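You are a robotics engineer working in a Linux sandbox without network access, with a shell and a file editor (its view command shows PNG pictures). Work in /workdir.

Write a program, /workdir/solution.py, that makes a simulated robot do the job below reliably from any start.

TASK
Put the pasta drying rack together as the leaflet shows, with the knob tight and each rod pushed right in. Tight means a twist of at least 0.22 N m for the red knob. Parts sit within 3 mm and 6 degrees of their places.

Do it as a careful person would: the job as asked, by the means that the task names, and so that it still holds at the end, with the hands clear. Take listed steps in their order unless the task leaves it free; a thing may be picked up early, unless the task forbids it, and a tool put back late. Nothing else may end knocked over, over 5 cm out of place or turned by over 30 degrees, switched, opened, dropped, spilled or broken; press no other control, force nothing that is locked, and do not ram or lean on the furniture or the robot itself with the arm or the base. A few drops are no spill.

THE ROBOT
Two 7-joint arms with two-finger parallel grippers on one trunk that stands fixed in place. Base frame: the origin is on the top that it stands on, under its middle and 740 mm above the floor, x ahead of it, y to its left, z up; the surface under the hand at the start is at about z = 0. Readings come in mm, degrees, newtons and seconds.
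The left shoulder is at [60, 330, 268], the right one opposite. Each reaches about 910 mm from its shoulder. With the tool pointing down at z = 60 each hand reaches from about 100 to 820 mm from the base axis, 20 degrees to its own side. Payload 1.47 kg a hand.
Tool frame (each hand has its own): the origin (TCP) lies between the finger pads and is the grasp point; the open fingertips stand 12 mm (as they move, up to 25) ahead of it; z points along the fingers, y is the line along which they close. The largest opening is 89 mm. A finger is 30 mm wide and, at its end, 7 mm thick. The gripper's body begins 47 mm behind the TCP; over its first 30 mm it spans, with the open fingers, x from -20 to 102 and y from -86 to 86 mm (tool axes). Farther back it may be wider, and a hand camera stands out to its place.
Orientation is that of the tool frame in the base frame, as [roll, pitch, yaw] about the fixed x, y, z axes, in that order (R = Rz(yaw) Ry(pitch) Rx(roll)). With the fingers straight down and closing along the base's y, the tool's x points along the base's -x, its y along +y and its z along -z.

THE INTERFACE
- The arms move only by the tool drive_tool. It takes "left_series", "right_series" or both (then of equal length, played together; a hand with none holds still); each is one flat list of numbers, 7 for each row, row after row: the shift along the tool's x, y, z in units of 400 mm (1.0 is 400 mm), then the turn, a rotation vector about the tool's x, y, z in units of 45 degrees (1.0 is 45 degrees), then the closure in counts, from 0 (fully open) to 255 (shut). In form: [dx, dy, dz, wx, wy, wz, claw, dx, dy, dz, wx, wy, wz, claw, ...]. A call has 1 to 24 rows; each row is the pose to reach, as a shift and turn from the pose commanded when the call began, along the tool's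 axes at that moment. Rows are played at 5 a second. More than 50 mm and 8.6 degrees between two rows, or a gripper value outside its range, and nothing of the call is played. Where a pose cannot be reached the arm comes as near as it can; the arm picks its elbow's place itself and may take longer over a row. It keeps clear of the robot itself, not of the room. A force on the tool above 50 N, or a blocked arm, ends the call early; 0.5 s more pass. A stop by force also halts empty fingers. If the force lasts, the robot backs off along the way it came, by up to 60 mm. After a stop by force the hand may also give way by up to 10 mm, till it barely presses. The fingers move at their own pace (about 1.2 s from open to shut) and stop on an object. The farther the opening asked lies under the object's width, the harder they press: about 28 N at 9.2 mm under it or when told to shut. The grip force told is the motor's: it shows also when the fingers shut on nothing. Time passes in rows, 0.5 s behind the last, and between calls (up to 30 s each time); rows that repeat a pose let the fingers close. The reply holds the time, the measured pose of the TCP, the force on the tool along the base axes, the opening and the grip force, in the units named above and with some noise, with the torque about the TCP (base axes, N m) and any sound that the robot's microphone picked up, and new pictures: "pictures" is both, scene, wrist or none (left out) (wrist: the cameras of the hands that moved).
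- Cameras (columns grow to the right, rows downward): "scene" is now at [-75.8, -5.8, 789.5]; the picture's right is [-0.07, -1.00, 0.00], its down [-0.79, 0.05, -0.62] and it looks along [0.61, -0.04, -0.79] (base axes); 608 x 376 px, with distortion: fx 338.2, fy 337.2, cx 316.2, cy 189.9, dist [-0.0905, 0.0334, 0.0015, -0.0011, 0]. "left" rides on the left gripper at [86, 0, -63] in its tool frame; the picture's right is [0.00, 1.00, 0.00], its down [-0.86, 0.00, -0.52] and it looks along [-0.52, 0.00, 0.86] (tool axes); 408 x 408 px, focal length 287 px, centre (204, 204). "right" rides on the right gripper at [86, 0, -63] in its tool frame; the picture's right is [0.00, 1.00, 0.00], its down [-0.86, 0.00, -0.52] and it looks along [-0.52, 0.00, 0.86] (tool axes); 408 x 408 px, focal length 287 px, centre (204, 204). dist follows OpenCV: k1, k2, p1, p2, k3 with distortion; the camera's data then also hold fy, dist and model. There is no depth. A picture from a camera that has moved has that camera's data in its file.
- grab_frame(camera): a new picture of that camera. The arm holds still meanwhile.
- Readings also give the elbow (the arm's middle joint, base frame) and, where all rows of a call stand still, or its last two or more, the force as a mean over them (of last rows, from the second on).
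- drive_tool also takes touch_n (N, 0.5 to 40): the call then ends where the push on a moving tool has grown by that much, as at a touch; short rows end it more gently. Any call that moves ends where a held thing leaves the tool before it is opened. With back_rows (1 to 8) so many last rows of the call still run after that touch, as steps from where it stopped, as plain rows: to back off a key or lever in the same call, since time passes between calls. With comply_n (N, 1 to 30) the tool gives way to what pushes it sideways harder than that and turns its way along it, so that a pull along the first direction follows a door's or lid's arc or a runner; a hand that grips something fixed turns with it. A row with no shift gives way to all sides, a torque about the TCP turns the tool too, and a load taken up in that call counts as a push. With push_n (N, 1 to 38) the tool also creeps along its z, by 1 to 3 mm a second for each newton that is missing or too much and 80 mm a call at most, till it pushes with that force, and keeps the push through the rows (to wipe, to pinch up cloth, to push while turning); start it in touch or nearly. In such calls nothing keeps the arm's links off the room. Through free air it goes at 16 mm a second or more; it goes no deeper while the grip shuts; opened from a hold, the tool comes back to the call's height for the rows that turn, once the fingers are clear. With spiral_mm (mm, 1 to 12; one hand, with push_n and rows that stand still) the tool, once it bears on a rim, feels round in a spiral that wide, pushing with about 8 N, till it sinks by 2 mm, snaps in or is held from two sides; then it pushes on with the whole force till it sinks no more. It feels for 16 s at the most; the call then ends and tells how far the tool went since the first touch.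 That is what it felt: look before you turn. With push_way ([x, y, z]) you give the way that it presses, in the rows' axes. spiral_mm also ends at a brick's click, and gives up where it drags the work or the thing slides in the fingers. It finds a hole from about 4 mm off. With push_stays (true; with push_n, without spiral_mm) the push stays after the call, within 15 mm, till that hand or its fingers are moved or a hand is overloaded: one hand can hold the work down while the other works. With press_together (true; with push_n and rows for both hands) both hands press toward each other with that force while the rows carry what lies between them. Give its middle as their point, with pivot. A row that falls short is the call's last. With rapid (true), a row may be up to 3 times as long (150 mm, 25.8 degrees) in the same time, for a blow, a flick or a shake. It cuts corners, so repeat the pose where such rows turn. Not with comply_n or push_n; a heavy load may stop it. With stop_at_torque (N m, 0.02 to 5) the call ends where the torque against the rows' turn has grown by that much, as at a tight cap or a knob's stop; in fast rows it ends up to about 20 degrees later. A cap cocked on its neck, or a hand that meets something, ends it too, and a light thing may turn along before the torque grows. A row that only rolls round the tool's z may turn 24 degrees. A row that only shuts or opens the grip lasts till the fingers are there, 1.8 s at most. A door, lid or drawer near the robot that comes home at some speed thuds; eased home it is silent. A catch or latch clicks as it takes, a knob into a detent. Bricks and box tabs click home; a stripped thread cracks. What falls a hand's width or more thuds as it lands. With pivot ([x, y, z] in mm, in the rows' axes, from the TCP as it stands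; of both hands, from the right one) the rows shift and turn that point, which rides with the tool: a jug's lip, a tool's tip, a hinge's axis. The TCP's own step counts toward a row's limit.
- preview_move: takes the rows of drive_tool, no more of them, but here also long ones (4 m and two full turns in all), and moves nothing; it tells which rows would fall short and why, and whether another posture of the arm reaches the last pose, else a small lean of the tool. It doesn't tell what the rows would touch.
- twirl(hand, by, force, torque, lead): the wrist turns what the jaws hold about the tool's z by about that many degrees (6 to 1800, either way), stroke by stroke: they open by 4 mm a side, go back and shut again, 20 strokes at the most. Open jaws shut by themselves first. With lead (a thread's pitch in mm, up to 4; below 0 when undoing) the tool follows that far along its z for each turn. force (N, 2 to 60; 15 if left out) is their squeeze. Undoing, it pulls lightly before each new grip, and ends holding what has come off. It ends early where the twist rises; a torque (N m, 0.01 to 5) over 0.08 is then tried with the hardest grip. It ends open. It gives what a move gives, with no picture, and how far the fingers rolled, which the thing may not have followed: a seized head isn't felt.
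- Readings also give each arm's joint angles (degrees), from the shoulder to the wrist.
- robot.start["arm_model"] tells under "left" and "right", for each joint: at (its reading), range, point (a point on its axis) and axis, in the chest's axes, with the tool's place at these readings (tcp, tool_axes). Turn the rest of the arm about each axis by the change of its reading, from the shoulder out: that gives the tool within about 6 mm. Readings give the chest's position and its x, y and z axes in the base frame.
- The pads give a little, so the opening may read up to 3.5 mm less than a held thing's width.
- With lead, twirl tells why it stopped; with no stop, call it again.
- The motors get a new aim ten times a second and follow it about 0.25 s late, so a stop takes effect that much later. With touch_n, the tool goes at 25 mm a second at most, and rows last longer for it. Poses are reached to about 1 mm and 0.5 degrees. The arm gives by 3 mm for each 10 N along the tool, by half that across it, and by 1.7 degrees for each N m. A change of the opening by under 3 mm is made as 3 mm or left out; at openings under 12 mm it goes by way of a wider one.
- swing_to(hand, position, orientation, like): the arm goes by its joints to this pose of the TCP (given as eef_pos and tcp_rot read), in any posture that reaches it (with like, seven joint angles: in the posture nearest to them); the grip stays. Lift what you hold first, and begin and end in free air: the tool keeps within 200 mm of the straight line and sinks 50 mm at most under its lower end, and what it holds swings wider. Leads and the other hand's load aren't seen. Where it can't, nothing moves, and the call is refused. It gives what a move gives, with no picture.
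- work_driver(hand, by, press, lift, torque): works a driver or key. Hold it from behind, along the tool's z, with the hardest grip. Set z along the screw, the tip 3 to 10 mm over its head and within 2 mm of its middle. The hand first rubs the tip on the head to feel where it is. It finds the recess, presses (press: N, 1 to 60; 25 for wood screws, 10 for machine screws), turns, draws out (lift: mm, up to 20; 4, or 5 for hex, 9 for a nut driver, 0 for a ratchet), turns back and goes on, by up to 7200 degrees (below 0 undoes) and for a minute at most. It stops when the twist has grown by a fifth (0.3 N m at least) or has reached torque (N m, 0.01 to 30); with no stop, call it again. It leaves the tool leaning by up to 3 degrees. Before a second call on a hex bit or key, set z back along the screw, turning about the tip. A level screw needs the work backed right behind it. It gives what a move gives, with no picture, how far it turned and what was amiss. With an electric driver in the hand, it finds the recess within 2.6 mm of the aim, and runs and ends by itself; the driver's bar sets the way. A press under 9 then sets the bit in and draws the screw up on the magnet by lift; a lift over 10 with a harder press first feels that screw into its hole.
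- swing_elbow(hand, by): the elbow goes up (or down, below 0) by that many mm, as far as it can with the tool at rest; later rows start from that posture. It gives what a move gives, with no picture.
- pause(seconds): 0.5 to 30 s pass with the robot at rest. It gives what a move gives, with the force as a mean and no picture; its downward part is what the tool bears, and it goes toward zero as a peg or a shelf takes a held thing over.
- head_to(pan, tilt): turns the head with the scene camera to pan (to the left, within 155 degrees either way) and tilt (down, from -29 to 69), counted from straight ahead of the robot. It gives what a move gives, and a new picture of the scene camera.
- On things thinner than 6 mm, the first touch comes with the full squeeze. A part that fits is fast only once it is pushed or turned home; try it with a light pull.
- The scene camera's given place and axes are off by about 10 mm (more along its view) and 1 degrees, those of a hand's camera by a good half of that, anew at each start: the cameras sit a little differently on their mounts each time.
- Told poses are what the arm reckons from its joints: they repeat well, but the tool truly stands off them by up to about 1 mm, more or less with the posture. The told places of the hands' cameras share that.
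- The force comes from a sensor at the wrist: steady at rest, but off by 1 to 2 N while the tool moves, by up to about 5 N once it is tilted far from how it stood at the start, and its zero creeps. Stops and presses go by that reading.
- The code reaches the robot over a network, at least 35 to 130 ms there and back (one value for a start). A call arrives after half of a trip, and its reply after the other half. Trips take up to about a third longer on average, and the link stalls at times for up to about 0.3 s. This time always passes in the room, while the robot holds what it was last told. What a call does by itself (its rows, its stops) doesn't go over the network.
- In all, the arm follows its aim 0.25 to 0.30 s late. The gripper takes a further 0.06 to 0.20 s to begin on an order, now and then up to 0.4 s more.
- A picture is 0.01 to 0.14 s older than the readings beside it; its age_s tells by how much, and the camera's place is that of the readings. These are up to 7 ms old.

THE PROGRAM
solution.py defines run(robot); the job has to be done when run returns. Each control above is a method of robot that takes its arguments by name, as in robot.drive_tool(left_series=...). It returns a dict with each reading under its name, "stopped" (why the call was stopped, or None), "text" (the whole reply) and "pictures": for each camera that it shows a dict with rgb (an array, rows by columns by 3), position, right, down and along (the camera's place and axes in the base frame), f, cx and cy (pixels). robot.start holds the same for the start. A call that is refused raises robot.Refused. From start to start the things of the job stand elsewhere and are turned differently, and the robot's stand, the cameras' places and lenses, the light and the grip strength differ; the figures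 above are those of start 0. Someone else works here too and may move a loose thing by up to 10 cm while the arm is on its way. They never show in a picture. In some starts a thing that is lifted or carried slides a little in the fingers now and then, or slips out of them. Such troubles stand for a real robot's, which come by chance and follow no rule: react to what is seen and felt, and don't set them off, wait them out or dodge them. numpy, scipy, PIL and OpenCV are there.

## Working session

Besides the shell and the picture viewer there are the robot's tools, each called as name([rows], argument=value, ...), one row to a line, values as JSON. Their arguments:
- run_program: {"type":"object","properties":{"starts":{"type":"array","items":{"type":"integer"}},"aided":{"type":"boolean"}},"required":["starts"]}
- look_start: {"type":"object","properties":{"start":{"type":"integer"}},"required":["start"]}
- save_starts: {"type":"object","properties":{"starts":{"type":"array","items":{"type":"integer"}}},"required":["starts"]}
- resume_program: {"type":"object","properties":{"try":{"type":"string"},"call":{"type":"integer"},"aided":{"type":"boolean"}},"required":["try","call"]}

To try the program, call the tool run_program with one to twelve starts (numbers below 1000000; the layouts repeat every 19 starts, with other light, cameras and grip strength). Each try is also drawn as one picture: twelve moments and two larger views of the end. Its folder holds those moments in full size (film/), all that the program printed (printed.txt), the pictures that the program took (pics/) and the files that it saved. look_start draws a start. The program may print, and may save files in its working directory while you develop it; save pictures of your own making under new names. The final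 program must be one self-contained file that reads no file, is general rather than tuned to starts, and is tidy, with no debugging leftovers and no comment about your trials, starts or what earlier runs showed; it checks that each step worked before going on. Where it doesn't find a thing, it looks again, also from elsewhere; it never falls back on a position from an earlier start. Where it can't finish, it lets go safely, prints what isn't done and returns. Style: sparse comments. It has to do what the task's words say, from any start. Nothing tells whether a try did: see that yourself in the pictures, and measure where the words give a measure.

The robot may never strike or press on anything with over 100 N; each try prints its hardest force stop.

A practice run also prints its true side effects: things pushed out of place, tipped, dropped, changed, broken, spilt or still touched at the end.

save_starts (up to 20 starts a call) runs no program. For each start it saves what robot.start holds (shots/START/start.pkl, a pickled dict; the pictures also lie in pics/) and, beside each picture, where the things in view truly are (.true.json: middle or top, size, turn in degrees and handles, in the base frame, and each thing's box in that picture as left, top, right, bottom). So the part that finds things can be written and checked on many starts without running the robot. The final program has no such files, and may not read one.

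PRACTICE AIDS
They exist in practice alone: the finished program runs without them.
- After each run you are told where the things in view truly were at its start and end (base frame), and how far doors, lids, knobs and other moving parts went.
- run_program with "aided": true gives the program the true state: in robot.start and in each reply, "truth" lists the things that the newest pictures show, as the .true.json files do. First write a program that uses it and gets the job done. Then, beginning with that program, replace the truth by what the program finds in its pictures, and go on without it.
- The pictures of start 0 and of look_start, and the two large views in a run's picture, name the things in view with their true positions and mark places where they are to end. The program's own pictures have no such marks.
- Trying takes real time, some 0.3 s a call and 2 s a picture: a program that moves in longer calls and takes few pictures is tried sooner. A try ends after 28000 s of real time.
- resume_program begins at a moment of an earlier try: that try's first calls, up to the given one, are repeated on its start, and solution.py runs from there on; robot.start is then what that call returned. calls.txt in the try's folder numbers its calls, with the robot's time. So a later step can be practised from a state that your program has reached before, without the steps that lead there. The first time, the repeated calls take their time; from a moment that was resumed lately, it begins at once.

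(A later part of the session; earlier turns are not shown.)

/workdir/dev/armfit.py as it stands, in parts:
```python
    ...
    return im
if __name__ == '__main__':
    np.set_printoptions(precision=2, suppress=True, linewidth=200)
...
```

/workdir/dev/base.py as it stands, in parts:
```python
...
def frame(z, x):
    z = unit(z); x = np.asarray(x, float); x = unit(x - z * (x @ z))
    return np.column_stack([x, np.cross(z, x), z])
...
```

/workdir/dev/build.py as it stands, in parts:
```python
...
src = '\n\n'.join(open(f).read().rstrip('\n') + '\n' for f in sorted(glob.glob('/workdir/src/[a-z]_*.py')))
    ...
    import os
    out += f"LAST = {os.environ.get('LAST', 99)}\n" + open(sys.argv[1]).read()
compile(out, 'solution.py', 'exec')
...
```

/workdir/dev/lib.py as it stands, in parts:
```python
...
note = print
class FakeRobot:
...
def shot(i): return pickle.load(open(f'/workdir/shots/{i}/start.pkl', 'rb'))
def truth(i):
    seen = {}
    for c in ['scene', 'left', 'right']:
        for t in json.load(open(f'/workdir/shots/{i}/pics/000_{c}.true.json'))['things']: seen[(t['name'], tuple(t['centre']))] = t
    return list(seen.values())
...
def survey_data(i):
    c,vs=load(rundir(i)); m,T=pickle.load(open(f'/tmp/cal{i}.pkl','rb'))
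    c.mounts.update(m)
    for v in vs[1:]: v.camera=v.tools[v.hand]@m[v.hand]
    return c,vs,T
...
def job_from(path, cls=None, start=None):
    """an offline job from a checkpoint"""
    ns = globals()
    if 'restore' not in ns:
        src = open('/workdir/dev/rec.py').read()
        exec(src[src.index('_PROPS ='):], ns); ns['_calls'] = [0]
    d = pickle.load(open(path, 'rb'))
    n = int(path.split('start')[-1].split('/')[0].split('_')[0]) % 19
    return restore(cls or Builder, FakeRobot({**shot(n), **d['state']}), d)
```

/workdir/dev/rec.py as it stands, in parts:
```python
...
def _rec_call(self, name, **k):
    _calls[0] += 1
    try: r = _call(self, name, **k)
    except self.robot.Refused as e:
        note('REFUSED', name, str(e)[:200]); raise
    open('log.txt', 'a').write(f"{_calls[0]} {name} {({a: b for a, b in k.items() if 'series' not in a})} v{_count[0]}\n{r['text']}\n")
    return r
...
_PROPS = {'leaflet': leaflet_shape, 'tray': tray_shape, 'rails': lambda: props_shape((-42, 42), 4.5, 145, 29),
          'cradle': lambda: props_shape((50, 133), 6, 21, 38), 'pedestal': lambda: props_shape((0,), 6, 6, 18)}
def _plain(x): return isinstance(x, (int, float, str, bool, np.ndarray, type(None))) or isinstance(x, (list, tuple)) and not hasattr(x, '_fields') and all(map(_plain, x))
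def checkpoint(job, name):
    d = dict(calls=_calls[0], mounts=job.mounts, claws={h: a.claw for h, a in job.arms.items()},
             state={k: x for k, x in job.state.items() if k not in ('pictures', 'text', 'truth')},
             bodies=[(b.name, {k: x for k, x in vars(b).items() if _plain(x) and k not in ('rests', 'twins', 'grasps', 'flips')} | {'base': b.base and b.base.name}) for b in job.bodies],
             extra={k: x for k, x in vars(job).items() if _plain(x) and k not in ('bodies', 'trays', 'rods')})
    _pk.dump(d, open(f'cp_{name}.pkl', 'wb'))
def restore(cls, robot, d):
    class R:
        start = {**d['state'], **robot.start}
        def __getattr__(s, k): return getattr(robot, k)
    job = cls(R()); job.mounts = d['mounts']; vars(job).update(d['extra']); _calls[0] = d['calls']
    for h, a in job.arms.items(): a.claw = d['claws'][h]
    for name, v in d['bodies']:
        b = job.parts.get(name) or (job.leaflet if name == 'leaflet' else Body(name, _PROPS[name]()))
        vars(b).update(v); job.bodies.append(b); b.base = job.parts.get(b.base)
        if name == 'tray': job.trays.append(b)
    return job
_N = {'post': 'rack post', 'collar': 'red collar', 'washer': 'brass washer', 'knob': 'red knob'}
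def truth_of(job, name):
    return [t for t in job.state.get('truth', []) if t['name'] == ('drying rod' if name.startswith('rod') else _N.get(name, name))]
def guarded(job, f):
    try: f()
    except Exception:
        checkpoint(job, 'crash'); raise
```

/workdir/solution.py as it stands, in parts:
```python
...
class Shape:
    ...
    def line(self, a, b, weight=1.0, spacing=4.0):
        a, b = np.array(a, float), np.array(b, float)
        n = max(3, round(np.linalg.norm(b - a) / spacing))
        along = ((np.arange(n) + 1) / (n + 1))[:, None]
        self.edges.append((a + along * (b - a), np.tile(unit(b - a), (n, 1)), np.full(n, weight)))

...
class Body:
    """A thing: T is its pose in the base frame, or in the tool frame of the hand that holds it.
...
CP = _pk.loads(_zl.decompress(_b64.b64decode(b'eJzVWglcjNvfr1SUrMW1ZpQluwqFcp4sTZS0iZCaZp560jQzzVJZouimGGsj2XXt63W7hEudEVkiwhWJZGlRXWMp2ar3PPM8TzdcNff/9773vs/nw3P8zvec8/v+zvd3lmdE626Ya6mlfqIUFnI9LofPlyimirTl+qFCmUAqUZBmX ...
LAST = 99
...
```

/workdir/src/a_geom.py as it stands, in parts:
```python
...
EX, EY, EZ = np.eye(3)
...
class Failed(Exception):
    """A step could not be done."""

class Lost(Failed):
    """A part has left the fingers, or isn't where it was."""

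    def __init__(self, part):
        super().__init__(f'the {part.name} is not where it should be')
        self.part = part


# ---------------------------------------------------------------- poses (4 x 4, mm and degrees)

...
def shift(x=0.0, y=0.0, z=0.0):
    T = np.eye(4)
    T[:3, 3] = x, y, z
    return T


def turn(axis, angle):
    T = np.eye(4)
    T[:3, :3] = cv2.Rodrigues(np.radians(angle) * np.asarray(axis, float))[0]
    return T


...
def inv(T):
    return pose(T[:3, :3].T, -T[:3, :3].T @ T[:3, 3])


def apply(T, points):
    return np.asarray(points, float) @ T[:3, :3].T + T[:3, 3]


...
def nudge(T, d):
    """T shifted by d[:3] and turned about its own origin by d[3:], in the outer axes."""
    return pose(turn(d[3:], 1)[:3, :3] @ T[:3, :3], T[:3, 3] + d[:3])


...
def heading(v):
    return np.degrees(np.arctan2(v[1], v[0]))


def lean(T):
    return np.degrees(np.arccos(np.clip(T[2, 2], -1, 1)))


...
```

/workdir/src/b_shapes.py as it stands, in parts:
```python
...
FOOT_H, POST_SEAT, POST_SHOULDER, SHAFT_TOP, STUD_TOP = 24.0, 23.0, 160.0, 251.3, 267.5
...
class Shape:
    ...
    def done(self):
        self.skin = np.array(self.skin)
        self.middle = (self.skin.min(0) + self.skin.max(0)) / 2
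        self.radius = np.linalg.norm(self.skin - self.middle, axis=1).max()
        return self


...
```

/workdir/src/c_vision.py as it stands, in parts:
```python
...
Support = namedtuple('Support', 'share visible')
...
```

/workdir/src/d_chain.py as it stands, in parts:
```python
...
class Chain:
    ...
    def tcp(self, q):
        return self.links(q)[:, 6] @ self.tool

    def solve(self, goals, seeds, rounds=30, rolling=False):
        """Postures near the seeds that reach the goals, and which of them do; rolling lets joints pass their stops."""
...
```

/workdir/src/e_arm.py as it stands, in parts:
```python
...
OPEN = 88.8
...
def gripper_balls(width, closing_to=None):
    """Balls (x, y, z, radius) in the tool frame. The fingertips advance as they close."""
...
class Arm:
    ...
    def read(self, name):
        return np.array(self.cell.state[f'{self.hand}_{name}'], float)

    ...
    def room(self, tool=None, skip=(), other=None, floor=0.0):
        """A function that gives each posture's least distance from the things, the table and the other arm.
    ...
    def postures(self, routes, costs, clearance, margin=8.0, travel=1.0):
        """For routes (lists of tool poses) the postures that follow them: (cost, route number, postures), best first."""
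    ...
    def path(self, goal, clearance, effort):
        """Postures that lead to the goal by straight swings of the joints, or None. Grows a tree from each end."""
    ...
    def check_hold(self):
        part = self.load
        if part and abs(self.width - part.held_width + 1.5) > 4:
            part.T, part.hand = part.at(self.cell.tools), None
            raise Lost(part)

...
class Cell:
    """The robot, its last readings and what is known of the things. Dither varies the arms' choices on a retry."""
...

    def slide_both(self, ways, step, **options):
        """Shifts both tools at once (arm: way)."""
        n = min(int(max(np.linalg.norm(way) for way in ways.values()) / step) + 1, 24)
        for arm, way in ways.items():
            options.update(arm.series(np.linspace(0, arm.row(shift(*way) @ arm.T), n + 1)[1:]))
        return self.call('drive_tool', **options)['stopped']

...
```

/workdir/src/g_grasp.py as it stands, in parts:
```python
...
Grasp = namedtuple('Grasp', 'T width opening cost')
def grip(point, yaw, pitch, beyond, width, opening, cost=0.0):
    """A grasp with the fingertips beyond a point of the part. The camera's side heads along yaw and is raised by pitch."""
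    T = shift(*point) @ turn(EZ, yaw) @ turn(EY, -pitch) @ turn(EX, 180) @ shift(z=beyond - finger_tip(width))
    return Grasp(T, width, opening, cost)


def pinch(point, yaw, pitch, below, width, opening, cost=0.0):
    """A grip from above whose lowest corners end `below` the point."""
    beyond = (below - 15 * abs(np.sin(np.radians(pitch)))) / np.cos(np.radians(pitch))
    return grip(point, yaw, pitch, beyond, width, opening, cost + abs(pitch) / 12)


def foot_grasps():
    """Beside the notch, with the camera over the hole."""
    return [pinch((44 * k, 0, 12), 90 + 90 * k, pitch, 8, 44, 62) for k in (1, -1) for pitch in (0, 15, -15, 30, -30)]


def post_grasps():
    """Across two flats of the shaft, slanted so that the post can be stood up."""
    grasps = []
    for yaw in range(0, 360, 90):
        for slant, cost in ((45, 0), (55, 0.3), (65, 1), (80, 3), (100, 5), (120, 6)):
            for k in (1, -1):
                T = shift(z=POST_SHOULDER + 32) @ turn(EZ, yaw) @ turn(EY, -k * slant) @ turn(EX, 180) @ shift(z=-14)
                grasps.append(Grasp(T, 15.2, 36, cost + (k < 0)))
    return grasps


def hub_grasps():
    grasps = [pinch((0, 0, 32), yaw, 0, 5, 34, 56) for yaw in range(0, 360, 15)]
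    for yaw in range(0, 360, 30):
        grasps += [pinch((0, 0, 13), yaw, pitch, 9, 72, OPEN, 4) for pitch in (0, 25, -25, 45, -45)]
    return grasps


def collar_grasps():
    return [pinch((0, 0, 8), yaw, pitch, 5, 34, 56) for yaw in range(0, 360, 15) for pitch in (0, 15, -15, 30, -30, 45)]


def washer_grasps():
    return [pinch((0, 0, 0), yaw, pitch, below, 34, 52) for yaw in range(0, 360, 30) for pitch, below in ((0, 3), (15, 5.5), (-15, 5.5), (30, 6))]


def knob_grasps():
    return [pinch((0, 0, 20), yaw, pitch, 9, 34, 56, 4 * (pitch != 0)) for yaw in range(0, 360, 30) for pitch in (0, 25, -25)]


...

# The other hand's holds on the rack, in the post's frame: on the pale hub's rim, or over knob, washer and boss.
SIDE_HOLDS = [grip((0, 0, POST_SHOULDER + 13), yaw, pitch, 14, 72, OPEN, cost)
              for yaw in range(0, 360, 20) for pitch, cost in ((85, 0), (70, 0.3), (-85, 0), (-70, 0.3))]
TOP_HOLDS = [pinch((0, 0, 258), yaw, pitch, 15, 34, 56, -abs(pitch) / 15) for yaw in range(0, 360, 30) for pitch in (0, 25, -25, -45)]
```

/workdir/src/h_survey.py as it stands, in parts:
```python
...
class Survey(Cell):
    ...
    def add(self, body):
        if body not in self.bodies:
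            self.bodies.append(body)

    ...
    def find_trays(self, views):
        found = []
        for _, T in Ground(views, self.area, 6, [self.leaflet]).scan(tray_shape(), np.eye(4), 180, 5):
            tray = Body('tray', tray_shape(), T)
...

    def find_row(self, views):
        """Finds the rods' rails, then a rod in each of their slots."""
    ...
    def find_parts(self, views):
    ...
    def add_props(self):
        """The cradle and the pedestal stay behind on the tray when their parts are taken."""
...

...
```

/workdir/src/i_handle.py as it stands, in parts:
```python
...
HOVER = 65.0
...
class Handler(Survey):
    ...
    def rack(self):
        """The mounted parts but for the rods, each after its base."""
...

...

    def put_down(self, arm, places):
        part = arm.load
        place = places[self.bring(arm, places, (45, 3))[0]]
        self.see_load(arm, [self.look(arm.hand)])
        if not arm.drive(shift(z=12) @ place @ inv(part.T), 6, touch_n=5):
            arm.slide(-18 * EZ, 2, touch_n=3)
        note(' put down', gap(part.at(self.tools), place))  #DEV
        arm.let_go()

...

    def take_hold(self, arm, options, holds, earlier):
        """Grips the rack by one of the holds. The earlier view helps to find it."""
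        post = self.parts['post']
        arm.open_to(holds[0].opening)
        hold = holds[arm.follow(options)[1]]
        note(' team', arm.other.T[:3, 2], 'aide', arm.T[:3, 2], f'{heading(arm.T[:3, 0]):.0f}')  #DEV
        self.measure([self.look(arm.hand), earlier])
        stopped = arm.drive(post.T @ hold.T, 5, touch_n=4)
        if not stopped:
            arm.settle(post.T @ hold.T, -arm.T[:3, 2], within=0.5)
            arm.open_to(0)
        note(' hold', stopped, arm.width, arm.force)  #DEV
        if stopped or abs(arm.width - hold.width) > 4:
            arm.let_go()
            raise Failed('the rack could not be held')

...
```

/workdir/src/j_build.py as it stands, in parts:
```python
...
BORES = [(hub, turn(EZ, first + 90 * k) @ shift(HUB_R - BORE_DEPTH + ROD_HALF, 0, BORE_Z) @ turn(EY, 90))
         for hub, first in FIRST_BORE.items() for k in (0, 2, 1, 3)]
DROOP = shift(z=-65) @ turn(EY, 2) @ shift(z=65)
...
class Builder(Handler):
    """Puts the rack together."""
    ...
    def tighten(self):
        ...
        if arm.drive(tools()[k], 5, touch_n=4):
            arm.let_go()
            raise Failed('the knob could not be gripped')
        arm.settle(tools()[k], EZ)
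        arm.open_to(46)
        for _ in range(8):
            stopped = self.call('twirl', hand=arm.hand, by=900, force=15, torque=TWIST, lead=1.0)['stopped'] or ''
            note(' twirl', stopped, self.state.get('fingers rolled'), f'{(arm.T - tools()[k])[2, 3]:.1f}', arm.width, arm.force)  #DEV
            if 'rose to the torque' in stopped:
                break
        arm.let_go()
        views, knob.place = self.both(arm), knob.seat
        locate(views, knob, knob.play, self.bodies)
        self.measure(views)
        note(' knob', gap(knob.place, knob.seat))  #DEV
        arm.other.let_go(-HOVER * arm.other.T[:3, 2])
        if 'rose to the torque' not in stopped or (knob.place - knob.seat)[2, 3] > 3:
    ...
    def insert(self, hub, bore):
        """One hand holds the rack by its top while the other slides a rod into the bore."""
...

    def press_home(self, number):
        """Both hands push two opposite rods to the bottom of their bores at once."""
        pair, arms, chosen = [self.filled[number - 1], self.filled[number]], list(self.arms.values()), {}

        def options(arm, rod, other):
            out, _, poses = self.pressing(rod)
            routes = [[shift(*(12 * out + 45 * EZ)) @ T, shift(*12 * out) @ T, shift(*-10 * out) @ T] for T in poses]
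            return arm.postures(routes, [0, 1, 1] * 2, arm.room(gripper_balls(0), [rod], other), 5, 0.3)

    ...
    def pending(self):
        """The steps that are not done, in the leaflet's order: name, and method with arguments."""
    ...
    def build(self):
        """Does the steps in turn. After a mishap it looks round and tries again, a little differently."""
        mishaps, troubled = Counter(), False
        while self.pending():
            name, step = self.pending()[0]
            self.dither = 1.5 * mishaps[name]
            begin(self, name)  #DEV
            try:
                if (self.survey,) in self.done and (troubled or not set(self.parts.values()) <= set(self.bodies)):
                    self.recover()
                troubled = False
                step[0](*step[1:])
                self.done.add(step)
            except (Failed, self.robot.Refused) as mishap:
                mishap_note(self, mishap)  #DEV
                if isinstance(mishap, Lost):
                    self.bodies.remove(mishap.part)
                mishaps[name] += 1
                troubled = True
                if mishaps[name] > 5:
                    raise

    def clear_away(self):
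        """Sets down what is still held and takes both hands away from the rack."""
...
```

```bash
cd /workdir; python3 - <<'EOF'
import re
def sub(path, old, new, count=1):
    s = open(path).read()
    assert s.count(old) >= 1, (path, old)
    assert count != 1 or s.count(old) == 1, (path, old, s.count(old))
    open(path, 'w').write(s.replace(old, new))
sub('src/a_geom.py', '''class Lost(Failed):
    """A part has left the fingers, or isn't where it was."""

    def __init__(self, part):
        super().__init__(f'the {part.name} is not where it should be')
        self.part = part


''', '')
sub('src/e_arm.py', 'raise Lost(part)', 'raise self.cell.lose(part)')
sub('src/e_arm.py', '''    def slide_both(''', '''    def lose(self, part):
        """Notes that the part has to be looked for, and gives the exception that says so."""
        self.bodies.remove(part)
        return Failed(f'the {part.name} is not where it should be')

    def slide_both(''')
for f in ('src/i_handle.py', 'src/j_build.py'):
    s = open(f).read(); open(f, 'w').write(re.sub(r'raise Lost\((\w+)\)', r'raise self.lose(\1)', s))
sub('src/j_build.py', '''            except (Failed, self.robot.Refused) as mishap:
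                mishap_note(self, mishap)  #DEV
                if isinstance(mishap, Lost):
                    self.bodies.remove(mishap.part)
''', '''            except (Failed, self.robot.Refused):
                mishap_note(self)  #DEV
''')
s = open('dev/rec.py').read()
a = s.index('def checkpoint'); b = s.index("_N = {")
s = s[:a] + '''def checkpoint(job, name):
    d = dict(calls=_calls[0], mounts=job.mounts, claws={h: a.claw for h, a in job.arms.items()},
             state={k: x for k, x in job.state.items() if k not in ('pictures', 'text', 'truth')},
             bodies=[(b.name, {k: x for k, x in vars(b).items() if _plain(x) and k not in ('rests', 'twins', 'grasps', 'flips')} | {'base': b.base and b.base.name}) for b in job.bodies],
             steps=[(s[0].__name__, *s[1:]) for s in job.done], filled={k: r.name for k, r in job.filled.items()})
    _pk.dump(d, open(f'cp_{name}.pkl', 'wb'))
def restore(cls, robot, d):
    class R:
        start = {**d['state'], **robot.start}
        def __getattr__(s, k): return getattr(robot, k)
    job = cls(R()); job.mounts = d['mounts']; _calls[0] = d['calls']
    for h, a in job.arms.items(): a.claw = d['claws'][h]
    old = {}
    for name, v in d['bodies']:
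        b = job.parts.get(name) or (job.leaflet if name == 'leaflet' else Body(name, _PROPS[name]()))
        vars(b).update(v); job.bodies.append(b); b.base = job.parts.get(b.base)
        if 'T' in v: old[b] = vars(b).pop('T')
        if name == 'tray': job.trays.append(b)
    for b, T in old.items(): b.place = T if b.base is None else inv(old[b.base]) @ T
    if 'steps' in d:
        job.done = {(getattr(job, s[0]), *s[1:]) for s in d['steps']}; job.filled = {k: job.parts[n] for k, n in d['filled'].items()}
    else:
        job.done = {s for _, s in [p for p in job.pending() if 'pushing' not in p[0]][:d['extra'].get('done', 1)]}
        job.filled = {k: r for k, (h, B) in enumerate(BORES) for r in job.rods if r.base is job.parts[h] and np.allclose(r.seat, B @ DROOP)}
    return job
''' + s[b:] + '''
class _Enough(BaseException): pass
_t0 = _time.time()
def dev_job(job): return job if CP is None else restore(Builder, job.robot, CP)
def begin(job, name):
    n = len(job.done)
    note('==', n, name, f"t={job.state['t']:.0f} real={_time.time() - _t0:.0f} cpu={_time.process_time():.0f}")
    if not job.dither: checkpoint(job, f'{n:02d}')
    if n >= LAST:
        job.clear_away = lambda: None
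        raise _Enough
def mishap_note(job):
    import traceback, sys
    e = sys.exc_info()[1]
    note('MISHAP', repr(e), '|', job.state.get('stopped'), '|', ' < '.join(f.name for f in traceback.extract_tb(e.__traceback__)[::-1]))
    checkpoint(job, f'm{_calls[0]}')
_run = run
def run(robot):
    try: _run(robot)
    except _Enough: pass
    except Exception:
        import traceback
        note(traceback.format_exc()); raise
'''
s = s.replace("    open('log.txt', 'a')", "    for line in r['text'].splitlines():\n        if 'sound' in line or 'heard' in line or (line.startswith('stopped') and 'as much as was asked' not in line): note('   !', name, line[:200])\n    open('log.txt', 'a')")
open('dev/rec.py', 'w').write(s)
sub('dev/build.py', "+ open(sys.argv[1]).read()", "+ (open(sys.argv[1]).read() if sys.argv[1] != 'dev' else '')")
sub('dev/lib.py', "exec(src[src.index('_PROPS ='):], ns)", "exec(src[src.index('_PROPS ='):src.index('class _Enough')], ns)")
EOF
rm dev/go.py; grep -n "Lost" src/*.py; python3 dev/build.py final; python3 -c "
import importlib.util
s=importlib.util.spec_from_file_location('s','solution.py'); m=importlib.util.module_from_spec(s); s.loader.exec_module(m); print('ok')"; wc solution.py; LAST=14 python3 dev/build.py dev runs/027_start2/cp_12.pkl; grep -h -i "sound\|thud\|heard" runs/*/log.txt | sort | uniq -c | head
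```

```text
ok
  2055  12642 100324 solution.py
resume at call 368
      1 heard: thud
```

```bash
cd /workdir; ls /tmp/*.pkl 2>/dev/null | head -3; ls -d runs/00* | tr '\n' ' '; cat dev/t_find.py; python3 - <<'EOF'
import sys; sys.path.insert(0, '/workdir/dev')
from lib import *
for t in truth(2): print({k: v for k, v in t.items() if k != 'box'})
job = job_from('runs/027_start2/cp_01.pkl')
for b in job.bodies: print(b.name, apply(b.T, b.shape.middle), b.T[:3, 0], b.T[:3, 2])
print([len(truth(i)) for i in range(19)])
EOF
```

```text
/tmp/cal0.pkl
/tmp/cal1.pkl
/tmp/cal10.pkl
runs/002_start0 runs/003_start0 runs/004_start2 runs/005_start2 runs/006_start1 runs/006_start13 runs/007_start0 runs/007_start10 runs/007_start11 runs/007_start12 runs/007_start2 runs/007_start3 runs/007_start4 runs/007_start5 runs/007_start6 runs/007_start7 runs/007_start8 runs/007_start9 runs/008_start14 runs/008_start15 runs/008_start16 runs/008_start17 runs/008_start18 runs/009_start13 runs/009_start2 runs/009_start9 from lib import *
NAMES={'post':'rack post','collar':'red collar','washer':'brass washer','knob':'red knob'}
for i in map(int,sys.argv[1:]):
    c,vs,TF=survey_data(i); tr=run_truth(vs)
    L=vs[1].rec['bodies'][0][1]; t0=time.time()
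    views=[vs[k] for k in (1,2,3,4,7,8,9,11)]
    area=apply(L,[(x,y,0) for x in (-30,480) for y in (-640,640)])
    trays=[Body('tray',tray_shape(),T) for T in pickle.load(open(f'/tmp/tray{i}.pkl','rb'))]
    scenery=[Body('leaflet',leaflet_shape(),L)]
    gs={k:Ground(views,area,k,scenery,trays) for k in (2,3)}
    line=f'{i:2d}'; scenery+=trays
    for p in make_parts():
        t1=time.time()
        s=search(p,views,gs[3 if p.shape.radius>100 else 2],scenery,keep=16 if 'rod' in p.name else 8)
        n='drying rod' if 'rod' in p.name else NAMES.get(p.name,p.name)
        if s:
            scenery.append(p); C=np.array([t['centre'] for t in tr if t['name']==n])
            e=np.linalg.norm(C-apply(p.T,p.shape.middle),axis=1).min()
            if e>2.5 or s<.7 or time.time()-t1>6: line+=f' |{p.name} {s:.2f} e{e:.1f} {time.time()-t1:.0f}s'
        else: line+=f' |{p.name} MISSING'
    print(line,round(time.time()-t0,1),flush=True)
{'name': 'notched foot', 'centre': [548.0, 68.0, 12.0], 'size': [220.0, 44.0, 24.0], 'yaw': -8.0, 'tilt': 0, 'foot_top_z': [0.0, 24.0]}
{'name': 'arched foot', 'centre': [388.0, -280.0, 22.0], 'size': [220.0, 44.0, 24.0], 'yaw': 90.0, 'tilt': 0, 'foot_top_z': [10.0, 34.0]}
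{'name': 'rack post', 'centre': [464.0, -261.0, 35.0], 'size': [32.0, 32.0, 267.0], 'yaw': -180.0, 'tilt': 90, 'foot_top_z': [18.0, 52.0]}
{'name': 'pale hub', 'centre': [553.0, -385.0, 29.0], 'size': [72.0, 72.0, 38.0], 'yaw': 90.0, 'tilt': 0, 'foot_top_z': [10.0, 48.0]}
{'name': 'drying rod', 'centre': [654.0, 342.0, 27.0], 'size': [10.0, 10.0, 150.0], 'yaw': 7.0, 'tilt': 90, 'foot_top_z': [21.0, 33.0]}
{'name': 'drying rod', 'centre': [616.0, 338.0, 27.0], 'size': [10.0, 10.0, 150.0], 'yaw': 7.0, 'tilt': 90, 'foot_top_z': [21.0, 33.0]}
{'name': 'drying rod', 'centre': [578.0, 333.0, 27.0], 'size': [10.0, 10.0, 150.0], 'yaw': 7.0, 'tilt': 90, 'foot_top_z': [21.0, 33.0]}
{'name': 'drying rod', 'centre': [541.0, 329.0, 27.0], 'size': [10.0, 10.0, 150.0], 'yaw': 7.0, 'tilt': 90, 'foot_top_z': [21.0, 33.0]}
{'name': 'red collar', 'centre': [656.0, -388.0, 18.0], 'size': [34.0, 34.0, 16.0], 'yaw': 136.0, 'tilt': 0, 'foot_top_z': [10.0, 26.0]}
{'name': 'dark hub', 'centre': [553.0, -275.0, 29.0], 'size': [72.0, 72.0, 38.0], 'yaw': 90.0, 'tilt': 0, 'foot_top_z': [10.0, 48.0]}
{'name': 'drying rod', 'centre': [503.0, 324.0, 27.0], 'size': [10.0, 10.0, 150.0], 'yaw': 7.0, 'tilt': 90, 'foot_top_z': [21.0, 33.0]}
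{'name': 'drying rod', 'centre': [465.0, 320.0, 27.0], 'size': [10.0, 10.0, 150.0], 'yaw': 7.0, 'tilt': 90, 'foot_top_z': [21.0, 33.0]}
{'name': 'drying rod', 'centre': [427.0, 315.0, 27.0], 'size': [10.0, 10.0, 150.0], 'yaw': 7.0, 'tilt': 90, 'foot_top_z': [21.0, 33.0]}
{'name': 'drying rod', 'centre': [390.0, 311.0, 27.0], 'size': [10.0, 10.0, 150.0], 'yaw': 7.0, 'tilt': 90, 'foot_top_z': [21.0, 33.0]}
{'name': 'brass washer', 'centre': [638.0, -320.0, 19.0], 'size': [34.0, 32.0, 2.0], 'yaw': 90.0, 'tilt': 0, 'foot_top_z': [18.0, 21.0]}
{'name': 'red knob', 'centre': [663.0, -199.0, 26.0], 'size': [34.0, 34.0, 32.0], 'yaw': -129.0, 'tilt': 0, 'foot_top_z': [10.0, 42.0]}
leaflet [184.56 -23.67 127.37] [ 1.   -0.04 -0.  ] [ 0. -0.  1.]
notched foot [547.33  67.2   11.61] [-0.99  0.15  0.  ] [ 0. -0.  1.]
tray [517.8  366.36   4.12] [ 0.99  0.12 -0.  ] [ 0. -0.  1.]
tray [ 512.34 -260.89    4.57] [ 1. -0. -0.] [0. 0. 1.]
rails [521.74 325.4   19.56] [-0.12  0.99  0.  ] [ 0. -0.  1.]
rod 1 [653.76 342.16  27.43] [ 0. -0. -1.] [-0.12  0.99 -0.  ]
rod 2 [616.09 337.42  27.18] [ 0. -0. -1.] [-0.12  0.99 -0.  ]
rod 3 [578.3  332.91  27.26] [ 0. -0. -1.] [-0.12  0.99 -0.  ]
rod 4 [540.67 328.4   27.15] [-0.  0. -1.] [-0.12  0.99  0.  ]
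rod 5 [502.78 323.82  27.41] [ 0. -0. -1.] [-0.12  0.99 -0.  ]
rod 6 [465.07 319.34  27.06] [-0.  0. -1.] [-0.12  0.99  0.  ]
rod 7 [427.45 314.75  27.29] [ 0. -0. -1.] [-0.12  0.99 -0.  ]
rod 8 [389.97 310.29  27.24] [-0.  0. -1.] [-0.12  0.99  0.  ]
arched foot [ 387.11 -280.89   21.93] [0. 1. 0.] [ 0.01 -0.    1.  ]
post [ 462.94 -262.63   34.88] [-0.04 -0.   -1.  ] [ 0.  1. -0.]
pale hub [ 552.43 -386.3    29.08] [1.   0.03 0.  ] [-0.    0.01  1.  ]
dark hub [ 552.5  -276.03   28.94] [ 1. -0.  0.] [-0.  0.  1.]
collar [ 655.48 -389.15   17.92] [ 0.69  0.72 -0.  ] [ 0.01 -0.01  1.  ]
washer [ 637.57 -321.18   19.2 ] [ 1.  0. -0.] [0. 0. 1.]
knob [ 663.08 -199.72   25.45] [1.   0.02 0.02] [-0.02 -0.02  1.  ]
cradle [ 462.93 -304.37   24.  ] [0. 1. 0.] [0. 0. 1.]
pedestal [ 637.57 -321.18   14.  ] [1. 0. 0.] [0. 0. 1.]
[16, 16, 16, 16, 16, 16, 16, 16, 16, 16, 16, 16, 16, 16, 16, 16, 16, 16, 16]
```

```bash
cd /workdir; mkdir -p dev/cache; cp /tmp/cal*.pkl dev/cache/; sed -i 's#/tmp/cal{i}.pkl#/workdir/dev/cache/cal{i}.pkl#' dev/lib.py
cat > dev/mkcp.py <<'EOF'
from lib import *
job_from('/workdir/runs/027_start2/cp_01.pkl'); import lib; lib._pk = pickle; lib.note = lambda *a: None
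for i in map(int, sys.argv[1:]):
    c, vs, TF = survey_data(i)
    job = Builder(FakeRobot(shot(i)))
    job.leaflet.T = vs[1].rec['bodies'][0][1]; job.add(job.leaflet)
    foot = job.parts['notched foot']; foot.T = TF; job.add(foot)
    views = vs[1:]
    job.find_trays(views); job.find_row(views); job.find_parts(views); job.add_props()
    job.done.add((job.survey,))
    print(i, [p.name for p in job.parts.values() if p not in job.bodies], len(job.trays), flush=True)
    os.makedirs(f'/workdir/dev/cache/start{i}', exist_ok=True); os.chdir(f'/workdir/dev/cache/start{i}'); lib.checkpoint(job, '01')
EOF
cat > dev/dry.py <<'EOF'
"""kinematic dry run with stubbed vision: dry.py layouts..."""
from lib import *
import lib, inspect as _i, traceback
VERB = os.environ.get('V')
class Dry:
    class Refused(Exception): pass
    def __init__(s, job): s.job = job; s.n = 0; s.swing = 0
    def setq(s, arm, q):
        T = arm.chain.tcp(q)[0]; st = s.job.state
        st[f'{arm.hand}_joint angles'] = list(q); st[f'{arm.hand}_eef_pos'] = T[:3, 3]; st[f'{arm.hand}_tcp_rot'] = Rotation.from_matrix(T[:3, :3]).as_euler('xyz', degrees=True)
    def swing_to(s, hand, position, orientation, like):
        s.n += 1; arm = s.job.arms[hand]; s.swing += np.abs(arm.q - like).max(); s.setq(arm, np.array(like)); return {'stopped': None}
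    def drive_tool(s, touch_n=None, **k):
        s.n += 1; fr = {f.function: f.frame.f_locals for f in _i.stack(0)}; stopped = None
        for hand, arm in s.job.arms.items():
            if f'{hand}_series' not in k: continue
            rows = np.reshape(k[f'{hand}_series'], (-1, 7)); T0, q = arm.T, arm.q
            assert len(rows) <= 24
            d = np.diff(np.r_[np.zeros((1, 7)), rows], axis=0); assert np.linalg.norm(d[:, :3], axis=1).max() * 400 <= 50 and np.linalg.norm(d[:, 3:6], axis=1).max() * 45 <= 8.6
            if touch_n and 'slide_both' in fr: rows = rows[:int(len(rows) * 0.45)]; stopped = 'touch'
            elif touch_n == 4 and 'insert' in fr and 'take_hold' not in fr and 'take' not in fr: rows = rows[:int(len(rows) * 0.55)]; stopped = 'touch'
            elif touch_n == 3 and 'put_down' in fr: rows = rows[:int(len(rows) * 0.67)]; stopped = 'touch'
            for r in rows:
                q, ok = arm.chain.solve(T0 @ nudge(np.eye(4), np.r_[r[:3] * 400, r[3:6] * 45]), q); q = q[0]
                if not ok[0]: print('   short in', list(fr)[3:8]); break
            s.setq(arm, q); w = OPEN * (1 - rows[-1, 6] / 255)
            if rows[-1, 6] == 255:
                w = fr['take']['grasp'].width if 'take' in fr and 'goal' in fr['take'] else fr['take_hold']['hold'].width if 'hold' in fr.get('take_hold', {}) else 0 if 'press_home' in fr else arm.width
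            s.job.state[f'{hand}_width'] = w
        return {'stopped': stopped}
    def twirl(s, **k): return {'stopped': 'rose to the torque'}
lib.locate = lambda *a, **k: 0.8
lib.fit = lambda views, doubts, *a, **k: {b: Support(0.8, 50) for b in doubts}
lib.support = lambda *a: Support(0.8, 50)
Cell.look = lambda self, hand: None
KEEP = ('take', ' watch', 'site') if not os.environ.get('ALL') else ('',)
lib.note = lambda *a: print('  ', *a) if VERB and a[0].startswith(KEEP) else None
def begin(job, name):
    if VERB: print('==', name, job.robot.n, f'{time.process_time():.0f}')
    job.now = name
def mishap_note(job):
    e = sys.exc_info()[1]; print('   MISHAP', job.now, repr(e), ' < '.join(f.name for f in traceback.extract_tb(e.__traceback__)[::-1]), flush=True)
lib.begin, lib.mishap_note = begin, mishap_note
Builder.find_again = lambda self, part: self.add(part)
def dry(i):
    job = job_from(f'/workdir/dev/cache/start{i}/cp_01.pkl'); job.robot = Dry(job)
    for a in job.arms.values(): job.robot.setq(a, a.q)
    return job
if __name__ == '__main__':
  for i in map(int, sys.argv[1:]):
    job = dry(i); t0 = time.process_time()
    try: job.build()
    except Failed as e: print('   FAILED', e)
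    job.clear_away()
    print(i, 'left', len(job.pending()), 'calls', job.robot.n, 'swing', int(job.robot.swing), f'cpu {time.process_time() - t0:.0f}', 'site', job.rack[0].T[:2, 3], f'{heading(job.rack[0].T[:3, 0]):.0f}', flush=True)
EOF
cd dev; export OMP_NUM_THREADS=1 OPENBLAS_NUM_THREADS=1; (timeout 560 python3 mkcp.py 0 1 2 3 4 5 6 7 8 9 > /tmp/mk1.txt 2>&1 &) ; timeout 560 python3 mkcp.py 10 11 12 13 14 15 16 17 18; sleep 20; cat /tmp/mk1.txt
```

```text
10 [] 2
11 [] 2
12 [] 2
13 [] 2
14 [] 2
15 [] 2
16 [] 2
17 [] 2
18 [] 2
0 [] 2
1 [] 2
2 [] 2
3 [] 2
4 [] 2
5 [] 2
6 [] 2
7 [] 2
```

```bash
cd /workdir/dev; export OMP_NUM_THREADS=1 OPENBLAS_NUM_THREADS=1; sleep 30; cat /tmp/mk1.txt | tail -2; V=1 timeout 500 python3 dry.py 2 2>&1 | cut -c1-200
```

```text
8 [] 2
9 [] 2
== placing the notched foot 0 0
   site [477.9   36.15] 45.0 0.18534809882164555
   take notched foot: left cost 2.8 w44 tilt 0 seen 0.80 [0. 0. 0. 0. 0. 0.]
== fitting the arched foot 11 4
   take arched foot: right cost 4.1 w44 tilt 0 seen 0.80 [0. 0. 0. 0. 0. 0.]
    watch (250, 240, 70, 0) blur 0.27
== fitting the post 30 8
   take post: right cost 2.2 w15.2 tilt 25 seen 0.80 [0. 0. 0. 0. 0. 0.]
    watch (180, 240, 30, 180) blur 0.40
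== fitting the pale hub 48 12
   take pale hub: right cost 3.6 w34 tilt 0 seen 0.80 [0. 0. 0. 0. 0. 0.]
    watch (180, 260, 70, 180) blur 0.25
== fitting the collar 67 15
   take collar: right cost 4.0 w34 tilt 1 seen 0.80 [0. 0. 0. 0. 0. 0.]
    watch (180, 320, 50, 180) blur 0.16
== fitting the dark hub 87 18
   take dark hub: right cost 3.0 w34 tilt 0 seen 0.80 [0. 0. 0. 0. 0. 0.]
    watch (180, 300, 50, 180) blur 0.20
== fitting the washer 106 22
   take washer: right cost 3.9 w34 tilt 0 seen 0.80 [0. 0. 0. 0. 0. 0.]
    watch (180, 300, 50, 180) blur 0.18
== fitting the knob 122 25
   take knob: right cost 3.1 w34 tilt 1 seen 0.80 [0. 0. 0. 0. 0. 0.]
    watch (180, 300, 50, 180) blur 0.19
== tightening the knob 138 28
== putting in rod 1 152 32
   take rod 1: left cost 1.2 w10 tilt 0 seen 0.80 [0. 0. 0. 0. 0. 0.]
    watch (250, 80, 85, 0) blur 0.27
== putting in rod 2 176 37
   take rod 2: left cost 3.3 w10 tilt 0 seen 0.80 [0. 0. 0. 0. 0. 0.]
    watch (180, 120, 85, 0) blur 0.25
== pushing rods 1 and 2 right in 201 43
== putting in rod 3 214 43
   take rod 3: left cost 1.3 w10 tilt 0 seen 0.80 [0. 0. 0. 0. 0. 0.]
    watch (250, 120, 70, 0) blur 0.30
== putting in rod 4 236 48
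   take rod 4: left cost 3.2 w10 tilt 0 seen 0.80 [0. 0. 0. 0. 0. 0.]
    watch (250, 80, 85, 0) blur 0.27
== pushing rods 3 and 4 right in 258 53
== putting in rod 5 271 54
   take rod 5: left cost 1.4 w10 tilt 0 seen 0.80 [0. 0. 0. 0. 0. 0.]
    watch (180, 140, 85, 0) blur 0.28
== putting in rod 6 295 60
   take rod 6: left cost 4.6 w10 tilt 0 seen 0.80 [0. 0. 0. 0. 0. 0.]
    watch (180, 80, 30, 0) blur 0.19
== pushing rods 5 and 6 right in 323 67
== putting in rod 7 336 67
   take rod 7: left cost 1.7 w10 tilt 0 seen 0.80 [0. 0. 0. 0. 0. 0.]
    watch (180, 100, 12, 180) blur 0.25
== putting in rod 8 361 73
   take rod 8: left cost 1.7 w10 tilt 0 seen 0.80 [0. 0. 0. 0. 0. 0.]
    watch (180, 100, 85, 0) blur 0.25
== pushing rods 7 and 8 right in 388 78
== the last check 403 79
2 left 0 calls 407 swing 6431 cpu 79 site [477.86  36.17] 135
```

```bash
cd /workdir/dev; export OMP_NUM_THREADS=1 OPENBLAS_NUM_THREADS=1; (python3 dry.py 0 1 3 4 5 6 7 8 9 > /tmp/d1.txt 2>&1 &) ; (python3 dry.py 13 11 10 12 14 15 16 17 18 > /tmp/d2.txt 2>&1 &); sleep 575; cat /tmp/d1.txt /tmp/d2.txt | cut -c1-200
```

```text
0 left 0 calls 419 swing 7989 cpu 82 site [481.56  35.61] 135
1 left 0 calls 426 swing 8703 cpu 91 site [480.09  35.8 ] 135
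3 left 0 calls 417 swing 7642 cpu 90 site [480.96  36.35] 138
4 left 0 calls 421 swing 6853 cpu 89 site [484.08 -40.11] 132
   MISHAP pushing rods 7 and 8 right in Failed('the right arm finds no way') follow < press_home < build
   MISHAP pushing rods 7 and 8 right in Failed('the left arm finds no way') follow < press_home < build
   MISHAP pushing rods 7 and 8 right in Failed('the right arm finds no way') follow < press_home < build
   MISHAP pushing rods 7 and 8 right in Failed('the left arm finds no way') follow < press_home < build
   MISHAP pushing rods 7 and 8 right in Failed('the left arm finds no way') follow < press_home < build
   MISHAP pushing rods 7 and 8 right in Failed('the left arm finds no way') follow < press_home < build
   FAILED the left arm finds no way
5 left 2 calls 458 swing 10161 cpu 89 site [546.63  19.52] 138
6 left 0 calls 427 swing 7674 cpu 86 site [473.15  35.86] 45
```

```bash
sleep 200; cat /tmp/d1.txt | tail -4| cut -c1-200; echo; cat /tmp/d2.txt | cut -c1-200; ps aux | grep dry.py | head
```

```text
5 left 2 calls 458 swing 10161 cpu 89 site [546.63  19.52] 138
6 left 0 calls 427 swing 7674 cpu 86 site [473.15  35.86] 45
7 left 0 calls 412 swing 7705 cpu 92 site [474.32  31.98] 135
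8 left 0 calls 431 swing 7630 cpu 86 site [469.07 -79.08] 135

agent     1481  0.0  0.0   4320  2656 ?        S    02:32   0:00 grep dry.py
```

```bash
cd /workdir/dev; export OMP_NUM_THREADS=1 OPENBLAS_NUM_THREADS=1; free -m; ( ulimit -v 3000000; V=1 timeout 500 python3 dry.py 13 2>&1 | cut -c1-200 | tail -30 ); tail -2 /tmp/d1.txt
```

```text
               total        used        free      shared  buff/cache   available
Mem:            3984         463        3585          13         118        3520
Swap:              0           0           0
== placing the notched foot 0 0
   site [503.91  -9.58] 0.0 0.8960490216213968
   take notched foot: right cost 3.2 w44 tilt 0 seen 0.80 [0. 0. 0. 0. 0. 0.]
== fitting the arched foot 12 4
   take arched foot: right cost 3.4 w44 tilt 0 seen 0.80 [0. 0. 0. 0. 0. 0.]
    watch (250, 220, 70, 0) blur 0.32
== fitting the post 29 9
   take post: right cost 2.0 w15.2 tilt 35 seen 0.80 [0. 0. 0. 0. 0. 0.]
    watch (250, 260, 12, 180) blur 0.50
== fitting the pale hub 48 14
   MISHAP fitting the pale hub Failed('the pale hub cannot be reached') take < lower_on < fit_part < build
== fitting the pale hub 48 15
   MISHAP fitting the pale hub Failed('the pale hub cannot be reached') take < lower_on < fit_part < build
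== fitting the pale hub 52 15
   MISHAP fitting the pale hub Failed('the pale hub cannot be reached') take < lower_on < fit_part < build
== fitting the pale hub 54 16
   MISHAP fitting the pale hub Failed('the pale hub cannot be reached') take < lower_on < fit_part < build
== fitting the pale hub 56 16
   MISHAP fitting the pale hub Failed('the pale hub cannot be reached') take < lower_on < fit_part < build
== fitting the pale hub 58 16
   MISHAP fitting the pale hub Failed('the pale hub cannot be reached') take < lower_on < fit_part < build
   FAILED the pale hub cannot be reached
13 left 19 calls 62 swing 1342 cpu 17 site [503.87  -9.6 ] 90
8 left 0 calls 431 swing 7630 cpu 86 site [469.07 -79.08] 135
9 left 0 calls 407 swing 6698 cpu 93 site [472.24  35.98] 135
```

```bash
cd /workdir/dev; export OMP_NUM_THREADS=1 OPENBLAS_NUM_THREADS=1; ls -la /tmp/d2.txt; cat /tmp/d2.txt; dmesg 2>/dev/null | tail -3; (/usr/bin/time -v python3 dry.py 11 10 12 14 15 16 17 18 > /tmp/d2.txt 2>&1 || python3 dry.py 11 10 12 14 15 16 17 18 > /tmp/d2.txt 2>&1 &) ; cat > /tmp/a.py <<'EOF'
import sys; sys.path.insert(0, '/workdir/dev')
from dry import *
job = dry(13)
for b in job.bodies:
    if not b.name.startswith('rod'): print(b.name, apply(b.T, b.shape.middle), f'{lean(b.T):.0f}')
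arm = job.arms['right']; part = job.parts['pale hub']
for pitch in (0, 15, 25, 35, 45, 55):
  for name, mk, kind in (('boss', lambda yaw, p: pinch((0, 0, 32), yaw, p, 5, 34, 56), (56, 34)), ('rim', lambda yaw, p: pinch((0, 0, 13), yaw, p, 9, 72, OPEN), (OPEN, 72))):
    gs = [mk(yaw, s * pitch) for yaw in range(0, 360, 15) for s in (1, -1)]
    routes = [[part.T @ g.T @ shift(z=-HOVER), part.T @ g.T, shift(z=40) @ part.T @ g.T] for g in gs]
    o = arm.postures(routes, np.zeros(len(gs)), arm.room(gripper_balls(*kind), [part], []), 1.0, 0.5)
    o2 = arm.postures(routes, np.zeros(len(gs)), lambda q: np.full(len(q), 50.), 1.0, 0.5)
    print(name, pitch, len(o), len(o2), o2 and o2[0][2][1], o2 and arm.room(gripper_balls(*kind), [part], [])(o2[0][2]))
EOF
python3 /tmp/a.py
```

```text
-rw-r--r-- 1 agent agent 0 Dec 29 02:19 /tmp/d2.txt
leaflet [ 239.23 -256.72  127.67] 0
notched foot [464.07 -28.9   12.23] 0
tray [258.14 163.82   5.06] 0
tray [ 687.85 -244.81    4.88] 0
rails [286.46 134.32  20.48] 0
arched foot [ 613.56 -347.35   22.08] 0
post [ 653.93 -280.55   34.99] 90
pale hub [ 875.56 -302.6    28.5 ] 0
dark hub [ 726.46 -226.25   29.13] 0
collar [687.43  -2.41  13.3 ] 23
washer [ 818.3  -197.84   19.05] 0
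knob [ 754.62 -134.34   25.9 ] 1
cradle [ 683.54 -309.99   24.  ] 0
pedestal [ 818.3  -197.84   14.  ] 0
boss 0 0 0 [] []
rim 0 0 0 [] []
boss 15 0 0 [] []
rim 15 0 0 [] []
boss 25 0 53 [ 2.32 66.12 -0.53 50.23 -0.32 38.36  1.62] [ 5.9  -9.38 -5.68]
rim 25 0 30 [ 2.29 71.28 -0.55 45.46 -0.28 37.98  1.61] [  2.02 -16.4  -10.39]
boss 35 1 73 [  4.39  59.86  -5.01  66.09  31.51  22.26 -38.58] [11.35 -1.94  2.62]
rim 35 0 71 [  2.5   64.86   0.51  61.36 -27.9   21.97  39.85] [ 7.98 -7.99 -3.1 ]
boss 45 12 75 [  12.99   60.22  -12.12   67.32  -46.58   22.92 -101.66] [17.09 -7.32  5.22]
rim 45 1 73 [  11.58   65.23  -11.27   62.46  -47.54   22.79 -100.91] [  1.79 -19.27  -0.23]
boss 55 5 77 [  4.52  58.72  -3.49  85.99  -0.22 -19.91   3.69] [12.48 -0.7   5.26]
rim 55 0 76 [  4.27  64.44  -3.3   79.89   0.11 -19.53   3.45] [ 7.76 -6.99 -0.62]
```

```bash
cd /workdir; python3 - <<'EOF'
p='/workdir/src/g_grasp.py'; s=open(p).read()
a=s.index('def pinch'); b=s.index("# The other hand's holds")
s=s[:a]+'''def pinch(point, yaw, pitch, below, width, opening, cost=0.0):
    """A grip from above that ends `below` the point. Pitched, it reaches there with the fingers' lower corners."""
    cos, sin = np.cos(np.radians(pitch)), abs(np.sin(np.radians(pitch)))
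    tips = apply(turn(EZ, yaw), (np.sign(pitch) * cos * (15 - 2.5 / max(sin, 1 / 6)), 0, 15 * sin - below))
    return grip(point + tips, yaw, pitch, 0, width, opening, cost + abs(pitch) / 12)


def sideways(point, pitches, width, opening):
    """Grasps for a round part that has tipped over."""
    return [grip(point, yaw, k * pitch, 8, width, opening, 4 + pitch / 12) for yaw in range(0, 360, 30) for pitch in pitches for k in (1, -1)]


def foot_grasps():
    """Beside the notch, with the camera over the hole."""
    return [pinch((44 * k, 0, 12), 90 + 90 * k, pitch, 8, 44, 62) for k in (1, -1) for pitch in (0, 15, -15, 30, -30)]


def post_grasps():
    """Across two flats of the shaft, slanted so that the post can be stood up."""
    grasps = []
    for yaw in range(0, 360, 90):
        for slant, cost in ((45, 0), (55, 0.3), (65, 1), (80, 3), (100, 5), (120, 6)):
            for k in (1, -1):
                T = shift(z=POST_SHOULDER + 32) @ turn(EZ, yaw) @ turn(EY, -k * slant) @ turn(EX, 180) @ shift(z=-14)
                grasps.append(Grasp(T, 15.2, 36, cost + (k < 0)))
    return grasps


def hub_grasps():
    grasps = [pinch((0, 0, 32), yaw, pitch, 5, 34, 56, pitch != 0) for yaw in range(0, 360, 15) for pitch in (0, 25, -25, 40, -40)]
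    grasps += [pinch((0, 0, 13), yaw, pitch, 9, 72, OPEN, 4) for yaw in range(0, 360, 30) for pitch in (0, 25, -25, 45, -45)]
    return grasps + sideways((0, 0, 13), (70, 115), 72, OPEN)


def collar_grasps():
    grasps = [pinch((0, 0, 8), yaw, pitch, 5, 34, 56) for yaw in range(0, 360, 15) for pitch in (0, 15, -15, 30, -30, 45)]
    return grasps + sideways((0, 0, 16), (70,), 34, 56)


def washer_grasps():
    return [pinch((0, 0, 0), yaw, pitch, 3, 34, 52) for yaw in range(0, 360, 30) for pitch in (0, 15, -15, 30, -30)]


def knob_grasps():
    grasps = [pinch((0, 0, 20), yaw, pitch, 9, 34, 56, 2 * (pitch != 0)) for yaw in range(0, 360, 30) for pitch in (0, 25, -25, 45, -45)]
    return grasps + sideways((0, 0, 21), (70, 115), 34, 56)


def rod_grasps():
    """For a rod that lies with its x down: on the half that stays outside, short of the rail; or shallow, off the table."""
    grasps = [pinch((16 - pitch / 3, 0, 0), 0, pitch, 9, 10, 26) for pitch in (0, -20, 20)]
    grasps += [pinch((x, 0, 0), 0, 0, 3.4, 10, 22, 8) for x in (16, 30, 0)]
    return [g._replace(T=turn(EY, -90) @ g.T) for g in grasps]


'''+s[b:]
s=s.replace("TOP_HOLDS = [pinch((0, 0, 258), yaw, pitch, 15, 34, 56, -abs(pitch) / 15) for yaw in range(0, 360, 30) for pitch in (0, 25, -25, -45)]",
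"""TOP_HOLDS = [grip((0, 0, 258), yaw, pitch, beyond, 34, 56, abs(pitch) / 60)
             for yaw in range(0, 360, 30) for pitch, beyond in ((0, 15), (25, 9.5), (-25, 9.5), (-45, 6))]""")
open(p,'w').write(s)
EOF
cat /tmp/d2.txt; cd dev; export OMP_NUM_THREADS=1 OPENBLAS_NUM_THREADS=1;  V=1 timeout 500 python3 dry.py 13 2>&1 | cut -c1-200 | grep -v "^=="
```

```text
   site [503.91  -9.58] 0.0 0.8960490216213968
   take notched foot: right cost 3.2 w44 tilt 0 seen 0.80 [0. 0. 0. 0. 0. 0.]
   take arched foot: right cost 3.4 w44 tilt 0 seen 0.80 [0. 0. 0. 0. 0. 0.]
    watch (250, 220, 70, 0) blur 0.32
   take post: right cost 2.0 w15.2 tilt 35 seen 0.80 [0. 0. 0. 0. 0. 0.]
    watch (250, 260, 12, 180) blur 0.50
   MISHAP fitting the pale hub Failed('the right arm finds no way') follow < take < lower_on < fit_part < build
   MISHAP fitting the pale hub Failed('the right arm finds no way') follow < take < lower_on < fit_part < build
   MISHAP fitting the pale hub Failed('the right arm finds no way') follow < take < lower_on < fit_part < build
   MISHAP fitting the pale hub Failed('the right arm finds no way') follow < take < lower_on < fit_part < build
   MISHAP fitting the pale hub Failed('the right arm finds no way') follow < take < lower_on < fit_part < build
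   MISHAP fitting the pale hub Failed('the right arm finds no way') follow < take < lower_on < fit_part < build
   FAILED the right arm finds no way
13 left 19 calls 71 swing 1988 cpu 52 site [503.87  -9.6 ] 90
```

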